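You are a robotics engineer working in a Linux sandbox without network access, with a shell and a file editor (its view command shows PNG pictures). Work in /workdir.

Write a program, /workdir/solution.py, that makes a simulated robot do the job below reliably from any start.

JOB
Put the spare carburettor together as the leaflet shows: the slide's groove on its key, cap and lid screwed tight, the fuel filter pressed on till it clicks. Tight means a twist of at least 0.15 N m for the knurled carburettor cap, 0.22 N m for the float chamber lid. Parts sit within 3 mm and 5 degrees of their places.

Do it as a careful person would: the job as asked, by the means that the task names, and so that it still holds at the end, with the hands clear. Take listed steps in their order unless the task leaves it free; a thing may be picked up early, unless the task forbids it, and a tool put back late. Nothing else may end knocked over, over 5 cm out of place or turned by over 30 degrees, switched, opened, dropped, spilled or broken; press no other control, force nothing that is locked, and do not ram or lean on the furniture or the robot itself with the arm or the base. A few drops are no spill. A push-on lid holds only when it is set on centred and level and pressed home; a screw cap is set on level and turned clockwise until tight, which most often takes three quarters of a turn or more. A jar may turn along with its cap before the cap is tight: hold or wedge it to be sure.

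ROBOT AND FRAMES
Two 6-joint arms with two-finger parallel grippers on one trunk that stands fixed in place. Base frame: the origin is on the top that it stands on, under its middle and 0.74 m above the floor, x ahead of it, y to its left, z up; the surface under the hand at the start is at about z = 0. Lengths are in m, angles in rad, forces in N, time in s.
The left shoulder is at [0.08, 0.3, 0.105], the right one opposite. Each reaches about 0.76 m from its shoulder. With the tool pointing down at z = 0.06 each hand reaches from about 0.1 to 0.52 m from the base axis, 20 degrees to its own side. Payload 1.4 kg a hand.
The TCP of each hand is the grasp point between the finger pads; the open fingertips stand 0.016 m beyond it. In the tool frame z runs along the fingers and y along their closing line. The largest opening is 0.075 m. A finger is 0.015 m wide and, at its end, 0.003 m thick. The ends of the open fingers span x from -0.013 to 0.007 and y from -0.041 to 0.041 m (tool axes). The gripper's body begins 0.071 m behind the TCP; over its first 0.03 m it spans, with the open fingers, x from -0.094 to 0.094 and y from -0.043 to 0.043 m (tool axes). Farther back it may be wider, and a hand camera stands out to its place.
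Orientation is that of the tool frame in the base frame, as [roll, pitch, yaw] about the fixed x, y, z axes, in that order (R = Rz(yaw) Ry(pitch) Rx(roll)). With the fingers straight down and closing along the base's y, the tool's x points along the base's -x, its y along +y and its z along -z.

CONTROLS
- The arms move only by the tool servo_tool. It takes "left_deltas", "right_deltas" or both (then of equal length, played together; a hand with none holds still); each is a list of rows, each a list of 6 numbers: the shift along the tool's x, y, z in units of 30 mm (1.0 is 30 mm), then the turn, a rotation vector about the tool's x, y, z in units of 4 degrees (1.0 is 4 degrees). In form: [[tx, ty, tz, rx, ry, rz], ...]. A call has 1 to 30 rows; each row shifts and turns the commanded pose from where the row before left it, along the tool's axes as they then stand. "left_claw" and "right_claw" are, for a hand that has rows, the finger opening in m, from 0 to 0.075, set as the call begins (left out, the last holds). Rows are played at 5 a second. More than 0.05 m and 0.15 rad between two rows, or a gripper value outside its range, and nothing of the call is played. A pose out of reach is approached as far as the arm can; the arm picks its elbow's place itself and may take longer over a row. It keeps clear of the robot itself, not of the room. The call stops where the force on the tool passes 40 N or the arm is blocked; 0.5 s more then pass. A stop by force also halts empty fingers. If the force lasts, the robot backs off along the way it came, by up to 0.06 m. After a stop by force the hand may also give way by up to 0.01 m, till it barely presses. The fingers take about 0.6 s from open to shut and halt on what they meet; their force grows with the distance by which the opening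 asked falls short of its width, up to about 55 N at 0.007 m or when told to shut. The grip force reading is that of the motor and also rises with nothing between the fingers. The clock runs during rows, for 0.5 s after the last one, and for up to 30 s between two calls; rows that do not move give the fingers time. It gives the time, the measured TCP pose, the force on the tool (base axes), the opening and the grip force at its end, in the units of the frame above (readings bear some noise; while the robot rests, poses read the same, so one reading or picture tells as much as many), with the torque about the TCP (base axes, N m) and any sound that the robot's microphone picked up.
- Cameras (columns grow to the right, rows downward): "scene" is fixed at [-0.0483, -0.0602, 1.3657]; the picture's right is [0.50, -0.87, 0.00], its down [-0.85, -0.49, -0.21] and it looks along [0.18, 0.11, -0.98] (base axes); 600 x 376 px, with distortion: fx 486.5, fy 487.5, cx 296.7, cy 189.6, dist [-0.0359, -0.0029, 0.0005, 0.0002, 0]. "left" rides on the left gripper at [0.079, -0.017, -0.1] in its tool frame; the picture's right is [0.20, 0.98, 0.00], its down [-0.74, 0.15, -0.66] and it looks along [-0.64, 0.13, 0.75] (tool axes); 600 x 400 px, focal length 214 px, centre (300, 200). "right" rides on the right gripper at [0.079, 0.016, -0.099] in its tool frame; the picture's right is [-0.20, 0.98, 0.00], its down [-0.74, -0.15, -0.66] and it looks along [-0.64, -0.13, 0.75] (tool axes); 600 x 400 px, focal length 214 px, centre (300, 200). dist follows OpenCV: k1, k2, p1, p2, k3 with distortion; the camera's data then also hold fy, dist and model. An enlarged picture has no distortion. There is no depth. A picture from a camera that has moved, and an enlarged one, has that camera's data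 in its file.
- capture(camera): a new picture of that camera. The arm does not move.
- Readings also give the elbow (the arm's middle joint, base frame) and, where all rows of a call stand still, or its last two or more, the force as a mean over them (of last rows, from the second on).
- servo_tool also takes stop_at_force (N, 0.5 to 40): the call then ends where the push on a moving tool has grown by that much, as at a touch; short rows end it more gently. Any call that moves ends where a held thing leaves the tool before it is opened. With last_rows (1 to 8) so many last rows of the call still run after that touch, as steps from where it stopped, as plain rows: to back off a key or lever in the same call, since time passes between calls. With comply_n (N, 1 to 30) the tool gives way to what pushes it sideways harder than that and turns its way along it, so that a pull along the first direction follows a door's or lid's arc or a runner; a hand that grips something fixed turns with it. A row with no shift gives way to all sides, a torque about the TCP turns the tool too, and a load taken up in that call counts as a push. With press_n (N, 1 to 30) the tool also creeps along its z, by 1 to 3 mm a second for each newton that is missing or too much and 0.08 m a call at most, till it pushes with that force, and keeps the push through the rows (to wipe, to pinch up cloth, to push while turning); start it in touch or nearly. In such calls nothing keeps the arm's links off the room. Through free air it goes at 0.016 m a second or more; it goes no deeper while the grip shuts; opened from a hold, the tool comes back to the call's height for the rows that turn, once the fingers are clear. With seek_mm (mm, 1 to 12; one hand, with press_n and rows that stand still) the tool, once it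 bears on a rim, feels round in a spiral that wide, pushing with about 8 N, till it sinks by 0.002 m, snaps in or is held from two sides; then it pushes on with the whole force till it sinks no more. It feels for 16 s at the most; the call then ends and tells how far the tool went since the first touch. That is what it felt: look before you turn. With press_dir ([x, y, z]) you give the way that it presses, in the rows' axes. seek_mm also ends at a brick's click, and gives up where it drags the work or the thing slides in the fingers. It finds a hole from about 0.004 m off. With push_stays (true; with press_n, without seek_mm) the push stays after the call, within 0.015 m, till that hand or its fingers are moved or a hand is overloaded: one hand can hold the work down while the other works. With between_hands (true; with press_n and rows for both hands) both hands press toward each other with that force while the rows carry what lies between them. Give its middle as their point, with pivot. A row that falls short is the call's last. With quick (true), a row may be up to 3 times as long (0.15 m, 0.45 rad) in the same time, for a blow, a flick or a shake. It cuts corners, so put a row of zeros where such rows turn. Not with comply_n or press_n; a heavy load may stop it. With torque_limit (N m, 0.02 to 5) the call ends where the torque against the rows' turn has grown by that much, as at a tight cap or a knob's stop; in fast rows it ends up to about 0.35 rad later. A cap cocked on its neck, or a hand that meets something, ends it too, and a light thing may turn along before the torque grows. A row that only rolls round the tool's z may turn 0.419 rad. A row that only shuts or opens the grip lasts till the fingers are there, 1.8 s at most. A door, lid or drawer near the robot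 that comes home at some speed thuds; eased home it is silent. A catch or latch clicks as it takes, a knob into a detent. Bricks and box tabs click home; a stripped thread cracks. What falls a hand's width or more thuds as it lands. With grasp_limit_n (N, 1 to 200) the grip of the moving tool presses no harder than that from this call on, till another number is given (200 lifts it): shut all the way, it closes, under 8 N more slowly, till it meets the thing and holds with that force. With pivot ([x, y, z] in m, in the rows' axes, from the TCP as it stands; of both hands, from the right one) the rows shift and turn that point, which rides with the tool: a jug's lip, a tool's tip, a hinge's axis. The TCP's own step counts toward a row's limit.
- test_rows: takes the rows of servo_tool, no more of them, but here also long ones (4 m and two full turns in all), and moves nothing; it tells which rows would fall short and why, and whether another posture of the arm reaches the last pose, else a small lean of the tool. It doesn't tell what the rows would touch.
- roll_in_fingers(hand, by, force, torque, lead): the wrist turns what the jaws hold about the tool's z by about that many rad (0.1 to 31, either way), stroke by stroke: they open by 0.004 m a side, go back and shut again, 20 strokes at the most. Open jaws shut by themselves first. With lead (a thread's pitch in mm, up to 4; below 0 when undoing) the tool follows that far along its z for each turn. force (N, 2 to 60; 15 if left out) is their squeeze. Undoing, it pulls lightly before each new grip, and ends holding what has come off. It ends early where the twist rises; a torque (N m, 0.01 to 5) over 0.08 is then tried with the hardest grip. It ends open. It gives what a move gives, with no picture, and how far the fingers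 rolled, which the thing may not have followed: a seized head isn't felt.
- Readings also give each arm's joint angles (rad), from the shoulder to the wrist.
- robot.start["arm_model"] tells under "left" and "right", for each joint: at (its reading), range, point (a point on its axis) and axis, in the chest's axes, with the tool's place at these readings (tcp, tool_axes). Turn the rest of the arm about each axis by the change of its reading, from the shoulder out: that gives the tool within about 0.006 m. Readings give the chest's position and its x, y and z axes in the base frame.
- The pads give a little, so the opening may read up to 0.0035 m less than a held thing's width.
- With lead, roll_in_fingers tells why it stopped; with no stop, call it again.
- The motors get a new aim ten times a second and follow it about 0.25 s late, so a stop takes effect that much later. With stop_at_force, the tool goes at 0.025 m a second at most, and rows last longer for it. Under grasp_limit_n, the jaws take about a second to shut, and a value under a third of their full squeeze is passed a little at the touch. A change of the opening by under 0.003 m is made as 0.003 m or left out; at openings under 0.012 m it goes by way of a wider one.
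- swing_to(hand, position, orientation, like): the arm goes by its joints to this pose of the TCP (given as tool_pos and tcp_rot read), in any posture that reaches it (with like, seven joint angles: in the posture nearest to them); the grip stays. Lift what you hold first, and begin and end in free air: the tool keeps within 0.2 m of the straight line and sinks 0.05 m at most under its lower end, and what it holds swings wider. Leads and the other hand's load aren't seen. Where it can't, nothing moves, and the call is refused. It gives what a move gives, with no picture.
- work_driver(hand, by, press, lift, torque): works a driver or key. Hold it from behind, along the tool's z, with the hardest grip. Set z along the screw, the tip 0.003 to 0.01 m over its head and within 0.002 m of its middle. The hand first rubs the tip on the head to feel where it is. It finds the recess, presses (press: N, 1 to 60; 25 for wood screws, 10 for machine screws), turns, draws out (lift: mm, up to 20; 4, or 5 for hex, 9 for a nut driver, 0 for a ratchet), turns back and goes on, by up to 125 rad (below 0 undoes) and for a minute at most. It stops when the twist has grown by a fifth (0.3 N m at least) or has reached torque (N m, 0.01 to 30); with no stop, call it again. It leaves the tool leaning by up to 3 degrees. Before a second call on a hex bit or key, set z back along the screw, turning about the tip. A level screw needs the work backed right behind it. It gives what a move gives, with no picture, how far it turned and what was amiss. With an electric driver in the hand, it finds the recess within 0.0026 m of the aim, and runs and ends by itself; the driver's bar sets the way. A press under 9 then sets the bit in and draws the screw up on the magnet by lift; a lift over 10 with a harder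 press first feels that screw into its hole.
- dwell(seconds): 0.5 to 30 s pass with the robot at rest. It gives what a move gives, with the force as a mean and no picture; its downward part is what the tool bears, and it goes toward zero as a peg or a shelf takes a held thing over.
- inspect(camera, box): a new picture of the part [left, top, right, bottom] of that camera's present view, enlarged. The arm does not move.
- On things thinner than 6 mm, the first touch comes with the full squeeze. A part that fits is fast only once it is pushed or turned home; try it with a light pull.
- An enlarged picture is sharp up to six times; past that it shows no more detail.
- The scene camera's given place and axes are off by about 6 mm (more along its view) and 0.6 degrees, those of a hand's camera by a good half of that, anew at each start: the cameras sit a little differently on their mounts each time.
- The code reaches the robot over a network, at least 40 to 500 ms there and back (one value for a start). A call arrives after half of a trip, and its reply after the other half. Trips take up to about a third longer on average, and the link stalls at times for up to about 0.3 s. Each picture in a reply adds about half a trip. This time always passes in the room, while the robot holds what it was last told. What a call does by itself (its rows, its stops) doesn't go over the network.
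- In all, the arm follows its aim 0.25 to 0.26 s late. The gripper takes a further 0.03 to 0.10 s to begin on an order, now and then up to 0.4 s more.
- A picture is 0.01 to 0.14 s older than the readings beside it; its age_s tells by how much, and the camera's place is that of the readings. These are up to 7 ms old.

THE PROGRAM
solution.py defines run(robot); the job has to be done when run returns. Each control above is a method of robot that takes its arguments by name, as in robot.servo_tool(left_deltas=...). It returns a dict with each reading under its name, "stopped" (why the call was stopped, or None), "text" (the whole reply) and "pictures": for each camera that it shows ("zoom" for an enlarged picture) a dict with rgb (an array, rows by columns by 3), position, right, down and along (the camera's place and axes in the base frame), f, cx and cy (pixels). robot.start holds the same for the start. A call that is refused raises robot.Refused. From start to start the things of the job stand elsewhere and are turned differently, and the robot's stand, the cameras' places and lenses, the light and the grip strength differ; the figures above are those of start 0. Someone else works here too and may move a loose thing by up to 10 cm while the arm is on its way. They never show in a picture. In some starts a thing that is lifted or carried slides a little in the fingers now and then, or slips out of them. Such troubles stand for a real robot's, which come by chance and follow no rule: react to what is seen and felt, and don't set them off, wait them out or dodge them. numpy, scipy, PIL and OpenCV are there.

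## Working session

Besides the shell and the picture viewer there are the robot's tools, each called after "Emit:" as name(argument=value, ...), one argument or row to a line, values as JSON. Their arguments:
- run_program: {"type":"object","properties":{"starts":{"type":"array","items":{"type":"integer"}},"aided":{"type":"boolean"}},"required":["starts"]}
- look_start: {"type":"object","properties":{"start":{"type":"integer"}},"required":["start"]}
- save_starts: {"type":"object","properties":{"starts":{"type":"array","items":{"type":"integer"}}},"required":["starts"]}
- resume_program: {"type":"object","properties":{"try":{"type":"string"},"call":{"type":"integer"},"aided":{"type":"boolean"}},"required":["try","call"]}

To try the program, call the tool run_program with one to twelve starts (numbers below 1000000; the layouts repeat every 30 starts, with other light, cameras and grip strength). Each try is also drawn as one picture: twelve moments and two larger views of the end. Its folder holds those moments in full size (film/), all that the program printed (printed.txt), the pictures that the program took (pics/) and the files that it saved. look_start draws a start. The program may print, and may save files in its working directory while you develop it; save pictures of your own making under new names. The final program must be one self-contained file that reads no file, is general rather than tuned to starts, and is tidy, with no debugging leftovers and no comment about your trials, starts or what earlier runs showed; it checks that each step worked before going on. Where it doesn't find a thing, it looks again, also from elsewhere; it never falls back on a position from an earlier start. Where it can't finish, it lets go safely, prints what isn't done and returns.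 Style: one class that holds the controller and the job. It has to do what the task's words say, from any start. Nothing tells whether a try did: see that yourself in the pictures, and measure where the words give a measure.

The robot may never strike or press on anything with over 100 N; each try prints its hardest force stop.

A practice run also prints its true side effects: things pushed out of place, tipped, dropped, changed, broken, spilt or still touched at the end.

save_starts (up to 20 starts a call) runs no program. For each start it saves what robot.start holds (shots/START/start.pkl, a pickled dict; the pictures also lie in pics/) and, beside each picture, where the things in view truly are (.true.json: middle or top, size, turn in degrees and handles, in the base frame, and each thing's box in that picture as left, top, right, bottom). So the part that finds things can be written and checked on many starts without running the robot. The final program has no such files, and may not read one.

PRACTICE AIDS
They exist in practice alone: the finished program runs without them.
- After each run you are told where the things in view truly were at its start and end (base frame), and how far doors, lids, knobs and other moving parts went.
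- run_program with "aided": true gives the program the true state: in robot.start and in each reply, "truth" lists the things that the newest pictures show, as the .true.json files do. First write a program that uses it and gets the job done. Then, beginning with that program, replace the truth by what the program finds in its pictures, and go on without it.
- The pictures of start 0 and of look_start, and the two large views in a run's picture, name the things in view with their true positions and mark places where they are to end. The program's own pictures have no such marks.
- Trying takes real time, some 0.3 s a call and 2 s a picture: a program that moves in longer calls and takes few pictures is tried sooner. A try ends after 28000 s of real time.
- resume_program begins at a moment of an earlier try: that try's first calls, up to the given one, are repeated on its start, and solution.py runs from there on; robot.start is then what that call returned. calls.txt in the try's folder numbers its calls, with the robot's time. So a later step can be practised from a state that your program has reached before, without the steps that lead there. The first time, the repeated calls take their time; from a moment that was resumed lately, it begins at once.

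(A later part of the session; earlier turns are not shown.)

```bash
cd /workdir && ls && wc -l src/*.py devtail.py && cat mk.sh && cat src/a_geo.py
```

```text
base0.py
carb1.py
dev.py
devtail.py
dv.py
kin.py
mk.sh
mont.py
off.py
old
pics
pm.py
runs
sh.py
shots
solution.py
src
start0
t1.py
t10.py
t11.py
t12.py
t13.py
t14.py
t15.py
t16.py
t17.py
t18.py
t19.py
t2.py
t20.py
t21.py
t22.py
t23.py
t24.py
t25.py
t26.py
t3.py
t4.py
t5.py
t6.py
t7.py
t8.py
t9.py
v
vis0.py
x1.py
x2.py
x3.py
x4.py
x5.py
x6.py
x7.py
  174 src/a_geo.py
  219 src/b_vis.py
  115 src/c_shapes.py
  132 src/d_parts.py
   98 src/e_find.py
  279 src/k_core.py
  102 src/l_plan.py
  259 src/m_handle.py
   29 src/n_job.py
   92 devtail.py
 1499 total
#!/bin/bash
cd /workdir; cat src/*.py devtail.py $1 > solution.py; python3 -c "import ast;ast.parse(open('/workdir/solution.py').read())"
"""Puts the spare carburettor together with two arms and their hand cameras.

Lengths are in mm and angles in rad; poses are 4 x 4 matrices and may be stacked.
"""
import cv2
import numpy as np
from scipy.spatial import ConvexHull
from scipy.spatial.transform import Rotation

PI = np.pi
DEG = PI / 180
X, Y, Z = np.eye(3)
inv = np.linalg.inv
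norm = np.linalg.norm


# ------------------------------------------------------------------ poses

def pose(p=(0, 0, 0), R=np.eye(3)):
    p, R = np.asarray(p, float), np.asarray(R, float)
    T = np.zeros(np.broadcast_shapes(p.shape[:-1], R.shape[:-2]) + (4, 4))
    T[..., :3, :3], T[..., :3, 3], T[..., 3, 3] = R, p, 1
    return T


def shift(x=0, y=0, z=0):
    return pose(np.stack(np.broadcast_arrays(x, y, z), -1))


def turn(axis, angle):
    """Pose turned about one of the axes X, Y, Z."""
    K = np.cross(np.eye(3), axis)
    angle = np.asarray(angle, float)[..., None, None]
    return pose(R=np.eye(3) + np.sin(angle) * K + (1 - np.cos(angle)) * (K @ K))


def from_six(v):
    """Pose of a shift and a rotation vector."""
    v = np.asarray(v, float)
    R = Rotation.from_rotvec(v[..., 3:].reshape(-1, 3).copy()).as_matrix()
    return pose(v[..., :3], R.reshape(v.shape[:-1] + (3, 3)))


def to_six(T):
    w = Rotation.from_matrix(T[..., :3, :3].reshape(-1, 3, 3)).as_rotvec()
    return np.concatenate([T[..., :3, 3], w.reshape(T.shape[:-2] + (3,))], -1)


def place(T, P):
    """The points P, given in the frame T, in the frame that T is given in."""
    return np.asarray(P, float) @ np.swapaxes(T[..., :3, :3], -1, -2) + T[..., None, :3, 3]


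def wrap(angle):
    return (angle + PI) % (2 * PI) - PI


def unit(v):
    return v / (norm(v, axis=-1, keepdims=True) + 1e-12)


def ring(radius, z, n=24):
    a = (np.arange(n) + 0.5) * 2 * PI / n
    return np.c_[radius * np.cos(a), radius * np.sin(a), np.full(n, z)]


def tilt_of(T):
    return np.arccos(np.clip(T[..., 2, 2], -1, 1))


def between(A, B, n):
    """n poses on the straight way from A to B, ending at B."""
    return A @ from_six(np.outer(np.arange(1, n + 1) / n, to_six(inv(A) @ B)))


def grid(*axes):
    return [a.ravel() for a in np.meshgrid(*axes, indexing='ij')]


# ------------------------------------------------------------------ arm model

JOINT_AXES = (Z, Y, Y, Y, Z, X)
TOOL_AXES = np.array([[0., 0, 1], [0, 1, 0], [-1, 0, 0]])
DOWN = turn(Y, PI)

# Expected size of the errors of an arm: a small pose before each joint and behind the
# last one, then the parts of each joint's error that go with the sine and the cosine.
ERROR_SIZE = np.array([[20, 20, 1.5, .012, .012, .04]]
                      + [[.25, .25, .25, *(.0012 + .03 * axis)] for axis in JOINT_AXES[1:]]
                      + [[.6, .6, .6, .003, .003, .003]] + [[.002] * 6] * 2)


def build_arm(model, chest):
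    """Link lengths and joint limits from the robot's own description."""
    joints = [0, 1, 3, 4, 5, 6]
    P = 1000 * (np.array(model['point'])[joints] + chest)
    axes = np.array(model['axis'])[joints]
    tool = from_six(to_six(pose(1000 * (np.array(model['tcp']) + chest),
                                np.array(model['tool_axes']).T)))
    wrist = P[5] + axes[5] * ((P[4] - P[5]) @ axes[5])
    links = [np.r_[P[0, :2], P[1, 2]], norm((P[1] - P[0])[:2]) * X]
    links += [norm(a - b) * X for a, b in ((P[2], P[1]), (P[3], P[2]), (wrist, P[3]))] + [0 * X]
    tip = pose(TOOL_AXES @ tool[:3, :3].T @ (tool[:3, 3] - wrist), TOOL_AXES)
    arm = dict(links=np.array(links), tip=tip, errors=np.zeros(ERROR_SIZE.shape))
    q = angles_of(arm, tool)
    moved = to_six(tool_at(arm, q + 0.01 * np.eye(6)) @ inv(tool_at(arm, q)))[:, 3:]
    signs = np.sign((moved * axes).sum(1))[:, None]
    play = np.array(model['range'])[joints] - np.array(model['at'])[joints, None]
    arm['limits'] = np.sort(q[:, None] + signs * play)
    return arm


def tool_at(arm, q, errors=None):
    """Tool pose at the joint angles q: as read, or with the errors as it truly is."""
    T = np.eye(4)
    if errors is not None:
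        q = q + errors[..., 7, :] * np.sin(q) + errors[..., 8, :] * np.cos(q)
        flaws = from_six(errors[..., :7, :])
    for k, axis in enumerate(JOINT_AXES):
        T = T @ pose(arm['links'][k])
        if errors is not None:
            T = T @ flaws[..., k, :, :]
        T = T @ turn(axis, q[..., k])
    return T @ arm['tip'] if errors is None else T @ flaws[..., 6, :, :] @ arm['tip']


def angles_of(arm, T):
    """Joint angles at which the tool reads T; a pose too far off gives a straight elbow."""
    base, (offset, upper, fore, drop) = arm['links'][0], arm['links'][1:5, 0]
    wrist = T @ inv(arm['tip'])
    w = wrist[..., :3, 3] - base
    swing = np.arctan2(w[..., 1], w[..., 0])
    R = (turn(Z, -swing) @ wrist)[..., :3, :3]
    pitch = wrap(np.arctan2(-R[..., 2, 0], R[..., 0, 0]) - 1) + 1
    out = np.hypot(w[..., 0], w[..., 1]) - offset - drop * np.cos(pitch)
    down = -w[..., 2] - drop * np.sin(pitch)
    elbow = np.arccos(np.clip((out ** 2 + down ** 2 - upper ** 2 - fore ** 2)
                              / (2 * upper * fore), -1, 1))
    lift = np.arctan2(down, out) - np.arctan2(fore * np.sin(elbow), upper + fore * np.cos(elbow))
    return np.stack([swing, lift, elbow, pitch - lift - elbow,
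                     np.arcsin(np.clip(R[..., 1, 0], -1, 1)),
                     np.arctan2(-R[..., 1, 2], R[..., 1, 1])], -1)


def solve(arm, T):
    """Joint readings at which the tool truly is at T."""
    want = angles_of(arm, T)
    q = want
    for _ in range(3):
        q = q + wrap(want - angles_of(arm, tool_at(arm, q, arm['errors'])))
    return q


def joint_room(arm, q):
    return np.minimum(q - arm['limits'][:, 0], arm['limits'][:, 1] - q).min(-1)


def fit_errors(arm, sightings):
    """The arm's errors that best explain where the camera was seen to be.

    A sighting holds the joint angles, the seen thing's pose in the tool frame, its pose in
    the world, and the expected error of the six numbers.
    """
    q, seen, known, spread = (np.array(part) for part in zip(*sightings))
    x = (arm['errors'] / ERROR_SIZE).ravel()
    probes = np.r_[np.zeros((1, x.size)), 0.01 * np.eye(x.size)]
    for _ in range(4):
        errors = (x + probes).reshape(-1, 1, *ERROR_SIZE.shape) * ERROR_SIZE
        miss = to_six(inv(known) @ tool_at(arm, q, errors) @ seen) / spread
        weight = (1 + (miss[0] ** 2).mean(1, keepdims=True) / 4) ** -0.5
        miss = (miss * weight).reshape(len(probes), -1)
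        A = (miss[1:] - miss[0]) / 0.01
        x = x - np.linalg.solve(A @ A.T + np.eye(x.size), A @ miss[0] + x)
    return x.reshape(ERROR_SIZE.shape) * ERROR_SIZE
```

```bash
cd /workdir && cat src/b_vis.py src/c_shapes.py
```

```text
# ------------------------------------------------------------------ shapes and their edges

def shape(rings=(), walls=(), lines=(), tubes=(), hulls=()):
    """A thing's edges and the solids that hide them; round pieces lie about the z axis.

    rings: (radius, z, side), with side 1 or -1 for the near or the far half alone;
    walls: (radius, z, radius, z); lines: pairs of points; tubes: (inner radius, outer
    radius, bottom, top); hulls: sets of corner points.
    """
    own = np.eye(4)
    return dict(rings=[(own, *r) for r in rings], walls=[(own, *w) for w in walls],
                lines=[(own, np.array(ends, float)) for ends in lines],
                tubes=[(own, *t) for t in tubes],
                hulls=[(own, np.unique(ConvexHull(h).equations.round(6), axis=0)) for h in hulls])


def join(*pieces):
    """One shape from pairs of a pose and a shape."""
    return {kind: [(T @ item[0], *item[1:]) for T, piece in pieces for item in piece[kind]]
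            for kind in ('rings', 'walls', 'lines', 'tubes', 'hulls')}


def corners(xs, ys, zs):
    return np.stack(grid(xs, ys, zs), 1).astype(float)


def chain(points):
    return list(zip(points[:-1], points[1:]))


def hidden(solid, P, eye, slack=0.25):
    """Which of the points P the shape hides from the eye."""
    reach = norm(eye - P, axis=1)
    rays = (eye - P) / reach[:, None]
    out = np.zeros(len(P), bool)
    for T, inner, outer, bottom, top in solid['tubes']:
        o, d = (P - T[:3, 3]) @ T[:3, :3], rays @ T[:3, :3] + 1e-9
        flat = (d[:, :2] ** 2).sum(1)
        mid = -(o[:, :2] * d[:, :2]).sum(1) / flat
        half_out, half_in = (np.sqrt(np.maximum(mid ** 2 - ((o[:, :2] ** 2).sum(1) - r * r) / flat, 0))
                             for r in (outer - slack, inner + slack))
        ends = np.sort((np.array([bottom + slack, top - slack]) - o[:, 2:]) / d[:, 2:])
        enter = np.maximum(np.maximum(mid - half_out, ends[:, 0]), 0)
        leave = np.minimum(np.minimum(mid + half_out, ends[:, 1]), reach)
        out |= (leave > enter) & ((inner == 0) | (enter < mid - half_in) | (leave > mid + half_in))
    for T, planes in solid['hulls']:
        o, d = (P - T[:3, 3]) @ T[:3, :3], rays @ T[:3, :3] @ planes[:, :3].T + 1e-9
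        t = -(o @ planes[:, :3].T + planes[:, 3] + slack) / d
        out |= (np.minimum(np.where(d > 0, t, np.inf).min(1), reach)
                > np.maximum(np.where(d < 0, t, 0).max(1), 0))
    return out


def outline(thing, eye, spacing):
    """Points and directions of the edges that the thing shows to the eye, in its own frame."""
    points, ways = [], []

    def add_line(T, a, b):
        n = max(2, int(norm(b - a) / spacing))
        points.append(place(T, a + np.outer((np.arange(n) + 0.5) / n, b - a)))
        ways.append(np.tile(T[:3, :3] @ unit(b - a), (n, 1)))

    for T, radius, z, side in thing['rings']:
        P = ring(radius, z, max(8, int(2 * PI * radius / spacing)))
        P = P[side * ((place(inv(T), [eye]) - P) * P)[:, :2].sum(1) >= 0]
        points.append(place(T, P))
        ways.append(unit(np.cross(Z, P)) @ T[:3, :3].T)
    for T, r0, z0, r1, z1 in thing['walls']:
        e = place(inv(T), [eye])[0]
        level = (r0 + (r1 - r0) * (e[2] - z0) / (z1 - z0)) / (np.hypot(*e[:2]) + 1e-9)
        if abs(level) < 0.95:
            for a in np.arctan2(e[1], e[0]) + np.arccos(level) * np.array([1, -1]):
                out = np.array([np.cos(a), np.sin(a), 0])
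                add_line(T, r0 * out + z0 * Z, r1 * out + z1 * Z)
    for T, ends in thing['lines']:
        add_line(T, *ends)
    points, ways = np.vstack(points), np.vstack(ways)
    shown = ~hidden(thing, points, eye)
    return points[shown], ways[shown]


# ------------------------------------------------------------------ pictures

def make_view(picture, camera, cover):
    """A picture with its camera's pose and the shape of whatever stands before the lens."""
    rgb = picture['rgb'].astype(np.float32) / 255
    return dict(rgb=rgb, soft=cv2.GaussianBlur(np.sqrt(rgb + 0.01), (0, 0), 0.8), camera=camera,
                f=picture['f'], centre=np.array([picture['cx'], picture['cy']]) - 0.5, cover=cover)


def project(view, P):
    Q = (P - view['camera'][:3, 3]) @ view['camera'][:3, :3]
    return Q[..., :2] / np.maximum(Q[..., 2:], 1) * view['f'] + view['centre']


def ground(view, uv, z):
    """Where the rays through the pixels meet the level z."""
    uv = np.atleast_2d(uv)
    rays = np.c_[(uv - view['centre']) / view['f'], np.ones(len(uv))] @ view['camera'][:3, :3].T
    eye = view['camera'][:3, 3]
    return eye + rays * (z - eye[2]) / np.minimum(rays[:, 2:], -1e-3)


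def sample(image, uv):
    uv = uv.astype(np.float32)
    return cv2.remap(image, uv[..., 0], uv[..., 1], cv2.INTER_LINEAR, borderMode=cv2.BORDER_REPLICATE)


def in_sight(view, P):
    uv = project(view, P)
    inside = (uv > 2).all(1) & (uv < np.array(view['rgb'].shape[1::-1]) - 3).all(1)
    return inside & ~hidden(view['cover'], P, view['camera'][:3, 3], -1.0)


def edges_in(view, thing, T, spacing):
    """The thing's visible edge points: in the world, in the picture, and their normals there."""
    P, ways = outline(thing, place(inv(T), [view['camera'][:3, 3]])[0], spacing)
    P, ways = place(T, P), ways @ T[:3, :3].T
    shown = in_sight(view, P)
    P, ways = P[shown], ways[shown]
    uv = project(view, P)
    return P, uv, unit(project(view, P + 0.1 * ways) - uv) @ np.array([[0, 1], [-1, 0]])


def nearest_edge(view, uv, normals, sigma):
    """Offset along each normal to the likeliest edge in the picture, and a weight for it."""
    reach = np.ceil(2.5 * sigma) + 2
    steps = np.arange(-reach, reach + 0.1, 0.5)
    spots = uv[:, None] + steps[:, None] * normals[:, None]
    along = (normals @ np.array([[0, 1], [-1, 0]]))[:, None]
    line = sum(sample(view['soft'], spots + k * along) for k in (-1.5, 0, 1.5)) / 3
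    slope, steps = norm(line[:, 4:] - line[:, :-4], axis=2) / 2, steps[3:-3]
    mid = slope[:, 1:-1]
    peaks = (mid > slope[:, :-2]) & (mid >= slope[:, 2:])
    merit = peaks * mid / (mid + 0.03) * np.exp(-0.5 * (steps / sigma) ** 2)
    i, j = np.arange(len(uv)), merit.argmax(1)
    a, b, c = slope[i, j], slope[i, j + 1], slope[i, j + 2]
    found = merit[i, j] > 0
    offset = steps[j] + 0.25 * (a - c) / np.minimum(a - 2 * b + c, -1e-9)
    return found * offset, found * b * b / (b * b + 0.015 ** 2)


def edge_terms(view, thing, T, sigma, spacing):
    """Edge points, their miss in sigmas, its change with a shift of each point, and weights."""
    P, uv, normals = edges_in(view, thing, T, spacing)
    if len(P) == 0:
        return P, np.zeros(0), P, np.zeros(0)
    R = view['camera'][:3, :3]
    Q = (P - view['camera'][:3, 3]) @ R
    pixels = max(1.0, sigma * view['f'] / np.median(Q[:, 2]))
    offset, weight = nearest_edge(view, uv, normals, pixels)
    change = np.c_[normals, -(normals * Q[:, :2]).sum(1) / Q[:, 2]] * view['f'] / Q[:, 2:]
    return P, offset / pixels, change @ R.T / pixels, weight


def match(view, thing, T, sigma, spacing):
    """How well the shape's edges lie on the picture's as it stands, from 0 to 1."""
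    _, miss, _, weight = edge_terms(view, thing, T, sigma, spacing)
    return (weight / (1 + 4 * miss ** 2)).sum() / (len(miss) + 4)


def fit_edges(views, thing, T, sigmas, leeway=(20, 20, 20, .3, .3, .3), spacing=1.0):
    """Moves the shape from T onto its edges in the views; gives the pose and a score in 0..1.

    sigmas: how far off (mm) edges are looked for in each round; leeway: how far the pose
    is expected to lie from T, in world axes.
    """
    start, stiff = T, 1 / np.array(leeway, float) ** 2
    things = thing if isinstance(thing, list) else [thing] * len(views)
    for sigma in sigmas:
        terms = [edge_terms(view, shown, T, sigma, spacing) for view, shown in zip(views, things)]
        P, miss, change, weight = (np.concatenate(part) for part in zip(*terms))
        if len(P) < 12:
            return start, 0.0
        A = np.c_[change, np.cross(P - T[:3, 3], change)]
        gone = np.r_[T[:3, 3] - start[:3, 3], to_six(T @ inv(start))[3:]]
        step = np.zeros(6)
        for _ in range(5):
            w = weight / (1 + 4 * (miss - A @ step) ** 2)
            step = np.linalg.solve((A.T * w) @ A + np.diag(stiff), (A.T * w) @ miss - stiff * gone)
        T = pose(T[:3, 3] + step[:3], from_six(step)[:3, :3] @ T[:3, :3])
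    return T, w.mean()


def edge_maps(view, pixels):
    """How clear an edge of each of twelve directions is, on a grid that is that many pixels wide."""
    small = cv2.resize(view['soft'], None, fx=1 / pixels, fy=1 / pixels, interpolation=cv2.INTER_AREA)
    du, dv = (cv2.Sobel(small, -1, k, 1 - k, scale=1 / 8) for k in (1, 0))
    maps = []
    for a in np.arange(12) * PI / 12:
        across, along = norm(du * np.cos(a) + dv * np.sin(a), axis=2), norm(dv * np.cos(a) - du * np.sin(a), axis=2)
        clear = np.maximum(across - 1.5 * along, 0)
        maps.append(cv2.blur(cv2.dilate(np.float32(clear / (clear + 0.015)), np.ones((3, 3))), (3, 3)))
    return np.array(maps)


def slide_about(view, thing, guesses, reach, grain=0.6):
    """Shifts each guess, level and by up to reach mm, to where it best matches the edges.

    Gives the shifted poses, the best first.
    """
    pixels = max(1.0, grain * view['f'] / norm(guesses[0][:3, 3] - view['camera'][:3, 3]))
    n = int(reach / grain)
    maps = np.pad(edge_maps(view, pixels), ((0, 0), (n + 1, n + 1), (n + 1, n + 1)))
    windows = np.lib.stride_tricks.sliding_window_view(maps, (2 * n + 1, 2 * n + 1), (1, 2))
    found = []
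    for T in guesses:
        P, uv, normals = edges_in(view, thing, T, 3 * grain)
        if len(P) < 12:
            continue
        way = np.round(np.arctan2(normals[:, 1], normals[:, 0]) * 12 / PI).astype(int) % 12
        u, v = ((uv.T + 0.5) / pixels + 1).astype(int)
        merit = windows[way, v, u].sum(0) / (len(P) + 5)
        moved = (np.array(np.unravel_index(merit.argmax(), merit.shape))[::-1] - n) * pixels
        middle = P.mean(0)
        found.append((merit.max(), pose(ground(view, project(view, middle) + moved, middle[2])[0] - middle) @ T))
    return [T for _, T in sorted(found, key=lambda item: -item[0])]


# ------------------------------------------------------------------ the gripper

# Cuts through a finger: z, back x, front x, thickness.
FINGER = np.array([[16, -9, 5, 3], [12, -13, 7, 3.5], [0, -22, 7, 5.6], [-12, -30, 7, 7.7],
                   [-38, -46, 7.5, 18.2], [-54, -58, 8, 24.5], [-66, -66, 8, 24.5]])


def finger_points(cuts, gap, side, across=2):
    return np.array([(x, side * (gap / 2 + y), z) for z, back, front, thick in cuts
                     for x in np.linspace(back, front, across) for y in (0, thick)])


def gripper_cover(gap):
    """What the gripper hides from its camera."""
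    hulls = [finger_points(cuts, gap, side) for side in (1, -1) for cuts in (FINGER[:4], FINGER[3:])]
    return shape(hulls=hulls + [corners((-95, 10), (-58, 58), (-62, -92))])


def finger_edges(gap):
    lines = []
    for side in (1, -1):
        a, b, c, d, e = ((x, side * (gap / 2 + y), z) for x, y, z in (
            (5.2, 1.2, 16), (5.2, 2.4, 16), (5.5, 2.97, 14.4), (5.78, 7.62, -12.1), (6.32, 23.83, -52.1)))
        lines += [(a, b)] * 4 + chain([c, d, e])
    return shape(lines=lines)


def gripper_points(gap):
    """Points on the fingers, the body, the camera and the wrist, in the tool frame."""
    levels = (16, 12, 7, 0, -7, -14, -24, -38, -52)
    cuts = np.stack([np.interp(-np.array(levels), -FINGER[:, 0], column) for column in FINGER.T], 1)
    motors = [ring(r, z, 10) - 44 * X for r, z in ((32, -130), (62, -150), (66, -200))]
    return np.vstack([finger_points(cuts, gap, 1, 4), finger_points(cuts, gap, -1, 4),
                      corners(np.linspace(-95, 10, 5), np.linspace(-48, 48, 5), (-62,)),
                      corners((-95, 10), (-48, 0, 48), (-92,)),
                      corners((45, 72, 102), (-33, 0, 33), (-92, -130))] + motors)


def clearance(solid, P):
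    """How far the points P (..., n, 3) stay from the shape's solids at the least."""
    room = np.full(P.shape[:-2], 100.0)
    P = P.astype(np.float32)
    for T, inner, outer, bottom, top in solid['tubes']:
        Q = (P - np.float32(T[:3, 3])) @ np.float32(T[:3, :3])
        r = np.hypot(Q[..., 0], Q[..., 1])
        out = np.maximum(r - outer, inner - r) if inner else r - outer
        room = np.minimum(room, np.maximum(out, np.maximum(bottom - Q[..., 2], Q[..., 2] - top)).min(-1))
    for T, planes in solid['hulls']:
        planes = np.float32(planes @ inv(T))
        out = planes[:, :3] @ P.reshape(-1, 3).T + planes[:, 3:]
        room = np.minimum(room, out.max(0).reshape(P.shape[:-1]).min(-1))
    return room


# ------------------------------------------------------------------ the things of the job

TOWER, CHAMBER = shift(0, 30), shift(0, -32)
PLATE = np.array([(-61, -81.5, 9), (61, -81.5, 9), (61, 81.5, 9), (-61, 81.5, 9)])
LABEL = np.array([(x, y, 13) for x, y in ((-57.6, -42.1), (-44.2, -42.1), (-44.2, 42.1), (-57.6, 42.1))])
BODY = join(
    (shift(), shape(lines=chain(LABEL[[0, 1, 2, 3, 0]]),
                    hulls=[corners((27, 35), (9, 52), (12, 84)), corners((-6, 5), (-14, 18), (42, 54)),
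                           corners((-60, 60), (-80, 80), (0, 12))])),
    (TOWER, shape(rings=[(13.95, 92.05, -1), (10.27, 91.22, 0)], walls=[(14.19, 74, 14.19, 88)],
                  tubes=[(10.27, 14.19, 34, 92.05)])),
    (CHAMBER, shape(rings=[(20.52, 70.36, -1), (18.44, 69.3, 0), (25.57, 61.8, 0), (21.52, 29.56, 1)],
                    walls=[(21.52, 36, 21.52, 59), (1.3, 44, 1.3, 64)],
                    tubes=[(18.44, 21.52, 29.56, 69.3), (18.44, 20.5, 64, 70.3), (18.44, 25.57, 59.7, 61.8)])),
    (shift(0, 30, 60.53) @ turn(Y, PI / 2),
     shape(rings=[(14.76, -35.8, 0), (14.76, -28.85, 0)],
           walls=[(11.47, -26, 11.47, -14), (12.07, 14, 12.07, 27), (14.76, -34, 14.76, -29)],
           tubes=[(0, 11.47, -30, -11), (0, 12.07, 11, 30), (0, 14.76, -35.8, -28.85)])))
PLATE_RIM = dict(shape(lines=chain(PLATE[[0, 1, 2, 3, 0]])), tubes=BODY['tubes'])
LEAFLET = shape(hulls=[np.vstack([corners((-6, 200), (-216, 216), (0,)), corners((140, 200), (-216, 216), (270,))])])


# ------------------------------------------------------------------ colours

def hues(view):
    """Logs of red over green and of blue over green, with the grey of the table taken as white."""
    logs = np.log(cv2.GaussianBlur(view['rgb'], (0, 0), 0.8) + 0.03)
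    tint = logs[..., ::2] - logs[..., 1:2]
    greyish = tint[np.abs(tint).max(-1) < 0.22]
    tint = tint - (np.median(greyish, 0) if len(greyish) > 1000 else 0)
    return tint[..., 0], tint[..., 1]


def patches(mask, least):
    """The pixels of each patch of the mask that has at least that many, the largest first."""
    _, labels, stats, _ = cv2.connectedComponentsWithStats(mask.astype(np.uint8))
    order = 1 + np.argsort(-stats[1:, 4])
    return [np.argwhere(labels == k)[:, ::-1].astype(float) for k in order if stats[k, 4] >= least]


def mask_view(view, pixels):
    """The view with nothing in it but the filled outline of these pixels."""
    mask = cv2.fillConvexPoly(np.zeros_like(view['rgb']), cv2.convexHull(np.int32(pixels)), (1, 1, 1))
    return dict(view, soft=cv2.GaussianBlur(mask, (0, 0), 1.5))


def plate_pixels(view, near):
    """Pixels of the blue base plate, if it shows within 170 mm of that place."""
    red, blue = hues(view)
    blueness = cv2.GaussianBlur(blue - red, (0, 0), 1.5)
    if np.count_nonzero(blueness > 0.2) < 2000:
        return None
    found = patches(blueness > np.median(blueness[blueness > 0.2]) / 2, 150)
    middles = np.array([np.median(ground(view, pixels, 12), 0) for pixels in found])
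    main = np.flatnonzero(norm(middles[:, :2] - near[:2], axis=1) < 170)
    if len(main) == 0 or len(found[main[0]]) < 2000:
        return None
    return np.vstack([pixels for pixels, middle in zip(found, middles)
                      if norm(middle - middles[main[0]]) < 105 and len(pixels) > len(found[main[0]]) / 50])
```

```bash
cd /workdir && cat src/d_parts.py src/e_find.py
```

```text
# ------------------------------------------------------------------ the parts

# Each part's frame has its origin at its lower end and z along its axis.
NOTCH = shape(lines=chain([(-9.6, 1.7, 33.8), (-7.67, 1.7, 33.8), (-7.67, -1.7, 33.8), (-9.6, -1.7, 33.8)]))
GROOVE = shape(lines=[((-9.85, y, 1), (-9.85, y, 33)) for y in (1.6, -1.6)])
BLOCK = shape(lines=[place(turn(Z, k * PI / 2), [(9.88, -7.4, 33.5), (9.88, 7.4, 33.5)]) for k in range(4)],
              hulls=[corners((-10, 10), (-10, 10), (-2, 33.7))])
BOARD = shape(lines=chain(corners((-95, 95), (-100, 100), (8,))[[0, 1, 3, 2, 0]]),
              hulls=[corners((-95, 95), (-100, 100), (-5, 9))])
PEG = shape(tubes=[(0, 3.5, 0, 21)])
NEEDLE_STAND, WASHER_STAND = shift(40, -45, 11), shift(-45, -45, 17)
RAILS = shape(hulls=[corners((-32, 32), (y - 3, y + 3), (-9, 0)) for y in (11, -11)])
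STANDS = {'left': join((NEEDLE_STAND, BLOCK), (shift(-45, 45), PEG)),
          'right': join((WASHER_STAND, RAILS), (shift(45, -45), PEG))}
WALLS = shape(hulls=[corners((-600, 900), (-900, -575), (0, 900)), corners((450, 900), (-900, 900), (0, 900)),
                     corners((-600, 900), (570, 900), (0, 900))])

# The parts in the leaflet's order. patch: least area of its colour; width: between the fingers; hold: height of the grip;
# squeeze: N; site, seat: where it belongs; mouth, drops: heights of its lower end as it
# enters, and at which it may be let go; twist: N m that it needs.
PARTS = {
    'slide': dict(
        length=34, radius=10, patch=80, width=20, hold=29, squeeze=20, site=TOWER, seat=50, mouth=92, drops=(70,),
        shape=shape(rings=[(9.83, 33.8, 0), (6.86, 34, 0), (9.99, 0.6, 0)], walls=[(9.98, 1, 9.98, 33)],
                    tubes=[(6.5, 10, 0, 33.8), (1.6, 10, 0, 6)])),
    'needle': dict(
        length=44, radius=3.7, patch=0, width=7.4, hold=39.5, squeeze=15, site=TOWER, seat=32, mouth=92, drops=(58, 62, 65),
        shape=shape(rings=[(2.69, 44, 0), (3.74, 43, 0), (3.74, 34, 1)] + [(0.5, 0, 1)] * 6,
                    walls=[(3.74, 34.5, 3.74, 42.5), (1.27, 20, 1.27, 33), (0.51, 0, 1.27, 20)],
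                    tubes=[(0, 3.7, 34, 43), (0, 0.5, 0, 34)])),
    'spring': dict(
        length=26, radius=5.8, patch=40, width=11.6, hold=22, squeeze=8, site=TOWER, seat=66, mouth=92, drops=(76, 79, 82),
        shape=shape(rings=[(5.74, 0.8, 0), (5.74, 25.6, 0)], walls=[(5.74, 1, 5.74, 25)],
                    tubes=[(0, 5.74, 0.8, 25.6)])),
    'cap': dict(
        length=26, radius=17.5, patch=15, width=35, hold=7.5, squeeze=20, site=TOWER, seat=83, mouth=92, drops=(86,),
        twist=0.15,
        shape=shape(rings=[(16.76, 14.3, 0), (17.38, 13.36, -1), (17.46, 0, 0), (3.58, 26, 0), (1.36, 26, 0),
                           (5.68, 15.5, 0)],
                    walls=[(17.5, 1, 17.5, 11), (3.48, 16, 3.48, 22)],
                    tubes=[(0, 17.3, 0, 13.4), (0, 16, 0, 14.3), (0, 5, 12, 15.5), (0, 3.2, 12, 26)])),
    'float': dict(
        length=36, radius=16.5, patch=150, width=9.6, hold=31.5, squeeze=15, site=CHAMBER, seat=34, mouth=70.3, drops=(45, 49, 53),
        shape=shape(rings=[(14.49, 26.05, 0), (16.47, 23.86, 0), (16.44, 14.05, 0), (16.44, 1.85, 0),
                           (4.33, 36, 0), (1.92, 36, 0), (4.81, 26.05, 0)],
                    walls=[(16.45, 3, 16.45, 22), (4.81, 27, 4.81, 35)],
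                    tubes=[(0, 16.44, 1.85, 23.86), (0, 14.4, 0, 26.05), (0, 4.5, 20, 36)])),
    'washer': dict(
        length=2, radius=25.4, patch=25, width=50.8, hold=1, squeeze=6, site=CHAMBER, seat=61.8, mouth=70.3, drops=(66, 68),
        shape=shape(rings=[(25.4, 2, -1), (25.4, 0, 1), (21.8, 2, 1), (21.8, 0, -1)], tubes=[(21.8, 25.4, 0, 2)])),
    'lid': dict(
        length=26, radius=25.5, patch=15, width=51, hold=6.5, squeeze=20, site=CHAMBER, seat=63.3, mouth=70.3, drops=(66,),
        twist=0.22,
        shape=shape(rings=[(24.36, 12.8, 1), (25.23, 11.25, 0), (25.46, 0, 0), (2.18, 26, 0), (3.01, 24.55, -1),
                           (6.2, 15.4, 0)],
                    walls=[(25.49, 1, 25.49, 11), (3.02, 17, 3.02, 25)],
                    tubes=[(0, 25.2, 0, 11.25), (0, 23.8, 0, 12.8), (0, 6, 12, 15.4), (0, 2.7, 12, 26)])),
    'filter': dict(
        length=49, radius=10.4, patch=80, width=20, hold=28, squeeze=200, site=CHAMBER, seat=79, mouth=89.5, drops=(78,),
        shape=shape(rings=[(5.9, 0, 0), (5.9, 12.6, 0), (7.93, 12.6, 0), (10, 14.7, 0), (10.77, 22.03, 0),
                           (10.77, 24.8, 0), (10, 35.88, 0), (7.93, 37.9, 0), (2.98, 48.8, 0)],
                    walls=[(5.9, 0.5, 5.9, 12.5), (10, 15.5, 10, 21.5), (10, 25.5, 10, 35), (2.98, 39, 2.98, 48),
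                           (7.93, 12.6, 10, 14.7), (10, 35.88, 7.93, 37.9)],
                    tubes=[(0, 5.9, 0, 20), (0, 7.93, 12.6, 37.9), (0, 10, 14.7, 35.9), (0, 10.77, 22, 24.8),
                           (0, 2.98, 30, 48.8)])),
}
KEYED_SLIDE = join(*((shift(), piece) for piece in (PARTS['slide']['shape'], GROOVE, NOTCH, NOTCH)))
LANDMARKS = np.vstack([LABEL, place(CHAMBER, ring(26, 70)), place(TOWER, ring(18, 92))])

BACK, LIFT = 40, 45
YAWS, LEANS, DEPTHS = np.arange(0, 360, 10) * DEG, np.arange(-180, 180, 5) * DEG, np.array([11, 13, 14.5])


def grasps_of(name):
    """Poses of the tool in the part's frame: by yaw about the part, lean, and depth along the fingers."""
    return (shift(z=PARTS[name]['hold']) @ turn(Z, YAWS[:, None, None]) @ turn(Y, LEANS[:, None])
            @ DOWN @ shift(2, 0, -DEPTHS))


def seat_of(name, z=None):
    """The part's pose in the body's frame when it is home, or at that height over its seat."""
    return PARTS[name]['site'] @ shift(z=PARTS[name]['seat'] if z is None else z)


def resting(name, tilt, heading=0.0):
    """The part's pose when it rests on the level z = 0 at that tilt, with its middle over the origin."""
    T = turn(Y, tilt) @ shift(z=-PARTS[name]['length'] / 2)
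    lowest = min(place(T, [(x, 0, z)])[0, 2] for _, _, r, *ends in PARTS[name]['shape']['tubes']
                 for x in (r, -r) for z in ends)
    return shift(z=-lowest) @ turn(Z, heading) @ T


def levelled(T):
    """The pose, turned about its own z so that its y lies level."""
    return T @ turn(Z, np.arctan2(-T[2, 1], -T[2, 0]))


def hull_points(thing):
    """Points on the rims of a round thing's solids."""
    return np.vstack([place(T, ring(outer, z, 8)) for T, _, outer, *ends in thing['tubes'] for z in ends])


def seen_from(T, view):
    """The view, with the world taken to be the frame T."""
    return dict(view, camera=inv(T) @ view['camera'], cover=join((inv(T), view['cover'])))


def behind(view, *pieces):
    """The view, with these pairs of a pose and a shape standing before the lens too."""
    return dict(view, cover=join((shift(), view['cover']), *pieces))


def fit_held(view, thing, grip, hold, down):
    """The pose in the fingers of a part that may have slid down or swung about its height hold.

    The view is seen from the tool; gives the pose and the score of the fit.
    """
    middle = pose(place(grip, [hold * Z])[0])
    held = inv(middle) @ grip
    thing = join((held, thing))

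    def fit(slid, swung):
        start = pose(slid * down * (1, 0, 1)) @ middle @ turn(Y, swung * DEG)
        T, score = fit_edges([view], thing, start, (1.2, 1, .7, .5, .4, .3, .25), (.7, .5, .7, .02, .04, .05), 0.6)
        return T @ held, score - 0.004 * abs(slid) - 0.002 * abs(swung)

    fits = [fit(*moved) for moved in zip(*grid((-3, 0, 3), (-8, -4, 0, 4, 8)))]
    if max(score for _, score in fits) < 0.55:
        fits += [fit(*moved) for moved in zip(*grid((-9, -6, -3, 0, 3, 6), np.arange(-36, 37, 6)))]
    return max(fits, key=lambda item: item[1])


# ------------------------------------------------------------------ finding things

def open_table(view, solid):
    """Which pixels show the table, not too far off and not hidden by the gripper or the solid."""
    height, width = view['rgb'].shape[:2]
    v, u = grid(np.arange(2, height, 4), np.arange(2, width, 4))
    P, eye = ground(view, np.c_[u, v], 10), view['camera'][:3, 3]
    shown = (norm(P - eye, axis=1) < 2.1 * eye[2]) & ~hidden(join((shift(), view['cover']), (shift(), solid)), P, eye, -3)
    return cv2.resize(np.uint8(shown).reshape(height // 4, -1), (width, height), interpolation=cv2.INTER_NEAREST) > 0


def find_boards(views, solid):
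    """The poses of the two wooden boards, the left one first."""
    xs, ys = np.arange(0, 640, 4.0), np.arange(-640, 640, 4.0)
    cells = corners(xs, ys, (9,)).reshape(len(xs), len(ys), 3)
    votes, looks = np.zeros((2, *cells.shape[:2]), np.float32)
    for view in views:
        red, blue = hues(view)
        shown = np.pad(open_table(view, solid)[1:-1, 1:-1], 1)
        uv = project(view, cells)
        votes += sample(np.float32(shown * np.where(red - blue > 0.3, 1, -1)), uv)
        looks += sample(np.float32(shown), uv)
    wood, found = votes / np.maximum(looks, 1), []
    about = corners(np.arange(-140, 141, 4), np.arange(-140, 141, 4), (0,))
    yaws = np.arange(-45, 46, 3) * DEG
    stamps = [(np.abs(place(turn(Z, -yaw), about)[:, :2]) < (95, 100)).all(1).reshape(71, 71) for yaw in yaws]
    merit = np.array([cv2.filter2D(wood, -1, np.float32(stamp / stamp.sum()), borderType=cv2.BORDER_CONSTANT)
                      for stamp in stamps])
    for _ in range(2):
        k, i, j = np.unravel_index(merit.argmax(), merit.shape)
        if merit[k, i, j] > 0.4:
            T = shift(xs[i], ys[j]) @ turn(Z, yaws[k])
            found.append(fit_edges(views, BOARD, T, (4, 3, 2, 1.5), (5, 5, .01, 1e-4, 1e-4, .05), 4)[0])
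        merit[:, norm(cells - cells[i, j], axis=2) < 170] = 0
    return sorted(found, key=lambda T: -T[1, 3])


def find_leaflet(views, solid, beyond):
    """The leaflet's pose, by its white margins, or None; its foot stands past that x."""
    slope = np.array([0.5, 0, 0.866])
    foot = np.outer(np.linspace(-200, 200, 21), Y) + 2 * Z
    sides = [np.outer(np.linspace(10, 90, 5), slope) + side * 210 * Y for side in (1, -1)]
    inner = np.vstack([foot + 5 * slope, sides[0] - 5 * Y, sides[1] + 5 * Y])
    outer = np.vstack([foot - 7 * X, sides[0] + 7 * Y, sides[1] - 7 * Y])
    x, y, yaw = grid(np.arange(beyond, beyond + 200, 4), np.arange(-200, 330, 6), np.arange(-18, 19, 2) * DEG)
    poses = (shift(x, y) @ turn(Z, yaw)).astype(np.float32)
    points = [place(poses, P).reshape(-1, 19 * len(P), 3) for P in (inner, outer)]
    steps, looks = 0, 0
    for view in views:
        light = np.log(view['rgb'][..., 2] + 0.03)
        light[~np.pad(open_table(dict(view), solid)[1:-1, 1:-1], 1)] = np.nan
        step = np.subtract(*(sample(light, project(view, P)) for P in points)).reshape(len(poses), -1)
        steps, looks = steps + np.nan_to_num(np.clip(step, -0.3, 0.3)), looks + np.isfinite(step)
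    merit = (steps / np.maximum(looks, 1)).mean(1) / 0.3
    print(merit.max())
    return poses[merit.argmax()].astype(float) if merit.max() > 0.35 else None


def colour_mask(view, name):
    """The pixels that have the colour by which the part is found."""
    red, blue = hues(view)
    if name == 'spring':
        return (blue + red / 2 > 0.17) & (blue - red > 0.4)
    if name == 'washer':
        return (red > 0.3) & (red + blue > 0.15)
    if name == 'filter':
        light = np.log(view['rgb'][..., 2] + 0.03)
        small = np.uint8(60 * (cv2.resize(light, None, fx=0.25, fy=0.25, interpolation=cv2.INTER_AREA) + 3.6))
        around = cv2.resize(cv2.medianBlur(small, 21), light.shape[::-1]) / 60 - 3.6
        return (light - around > 0.25) & (np.abs(red) + np.abs(blue) < 0.3)
    return (blue < -0.55) & (red + blue < -0.3)


def spring_view(view, near):
    """The view with nothing in it but the outline of the spring, if that shows near the point."""
    size = view['f'] / norm(near - view['camera'][:3, 3])
    mask = cv2.morphologyEx(np.uint8(colour_mask(view, 'spring')), cv2.MORPH_CLOSE, np.ones((int(1.5 * size) | 1,) * 2))
    found = [p for p in patches(mask, 12 * size ** 2) if norm(p - project(view, near), axis=1).min() < 14 * size]
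    return mask_view(view, np.vstack(found) if found else [(0, 0)])


def spots_of(view, shown, name):
    """Places where a patch of the part's colour shows, the largest patch first."""
    mask = cv2.morphologyEx(np.uint8(colour_mask(view, name) & shown), cv2.MORPH_CLOSE, np.ones((5, 5)))
    spots = []
    for pixels in patches(mask, 12):
        middle = ground(view, (pixels.min(0) + pixels.max(0)) / 2, 15)[0]
        size = view['f'] / norm(middle - view['camera'][:3, 3])
        if len(pixels) > PARTS[name]['patch'] * size ** 2 and np.ptp(pixels, axis=0).max() < 100 * size:
            spots.append(middle)
    return spots


def with_groove(view, T):
    """The upright slide's pose, turned to where the notch in its rim shows."""
    return max(T @ turn(Z, np.arange(0, 360, 2) * DEG), key=lambda T: match(view, NOTCH, T, 0.4, 0.3))
```

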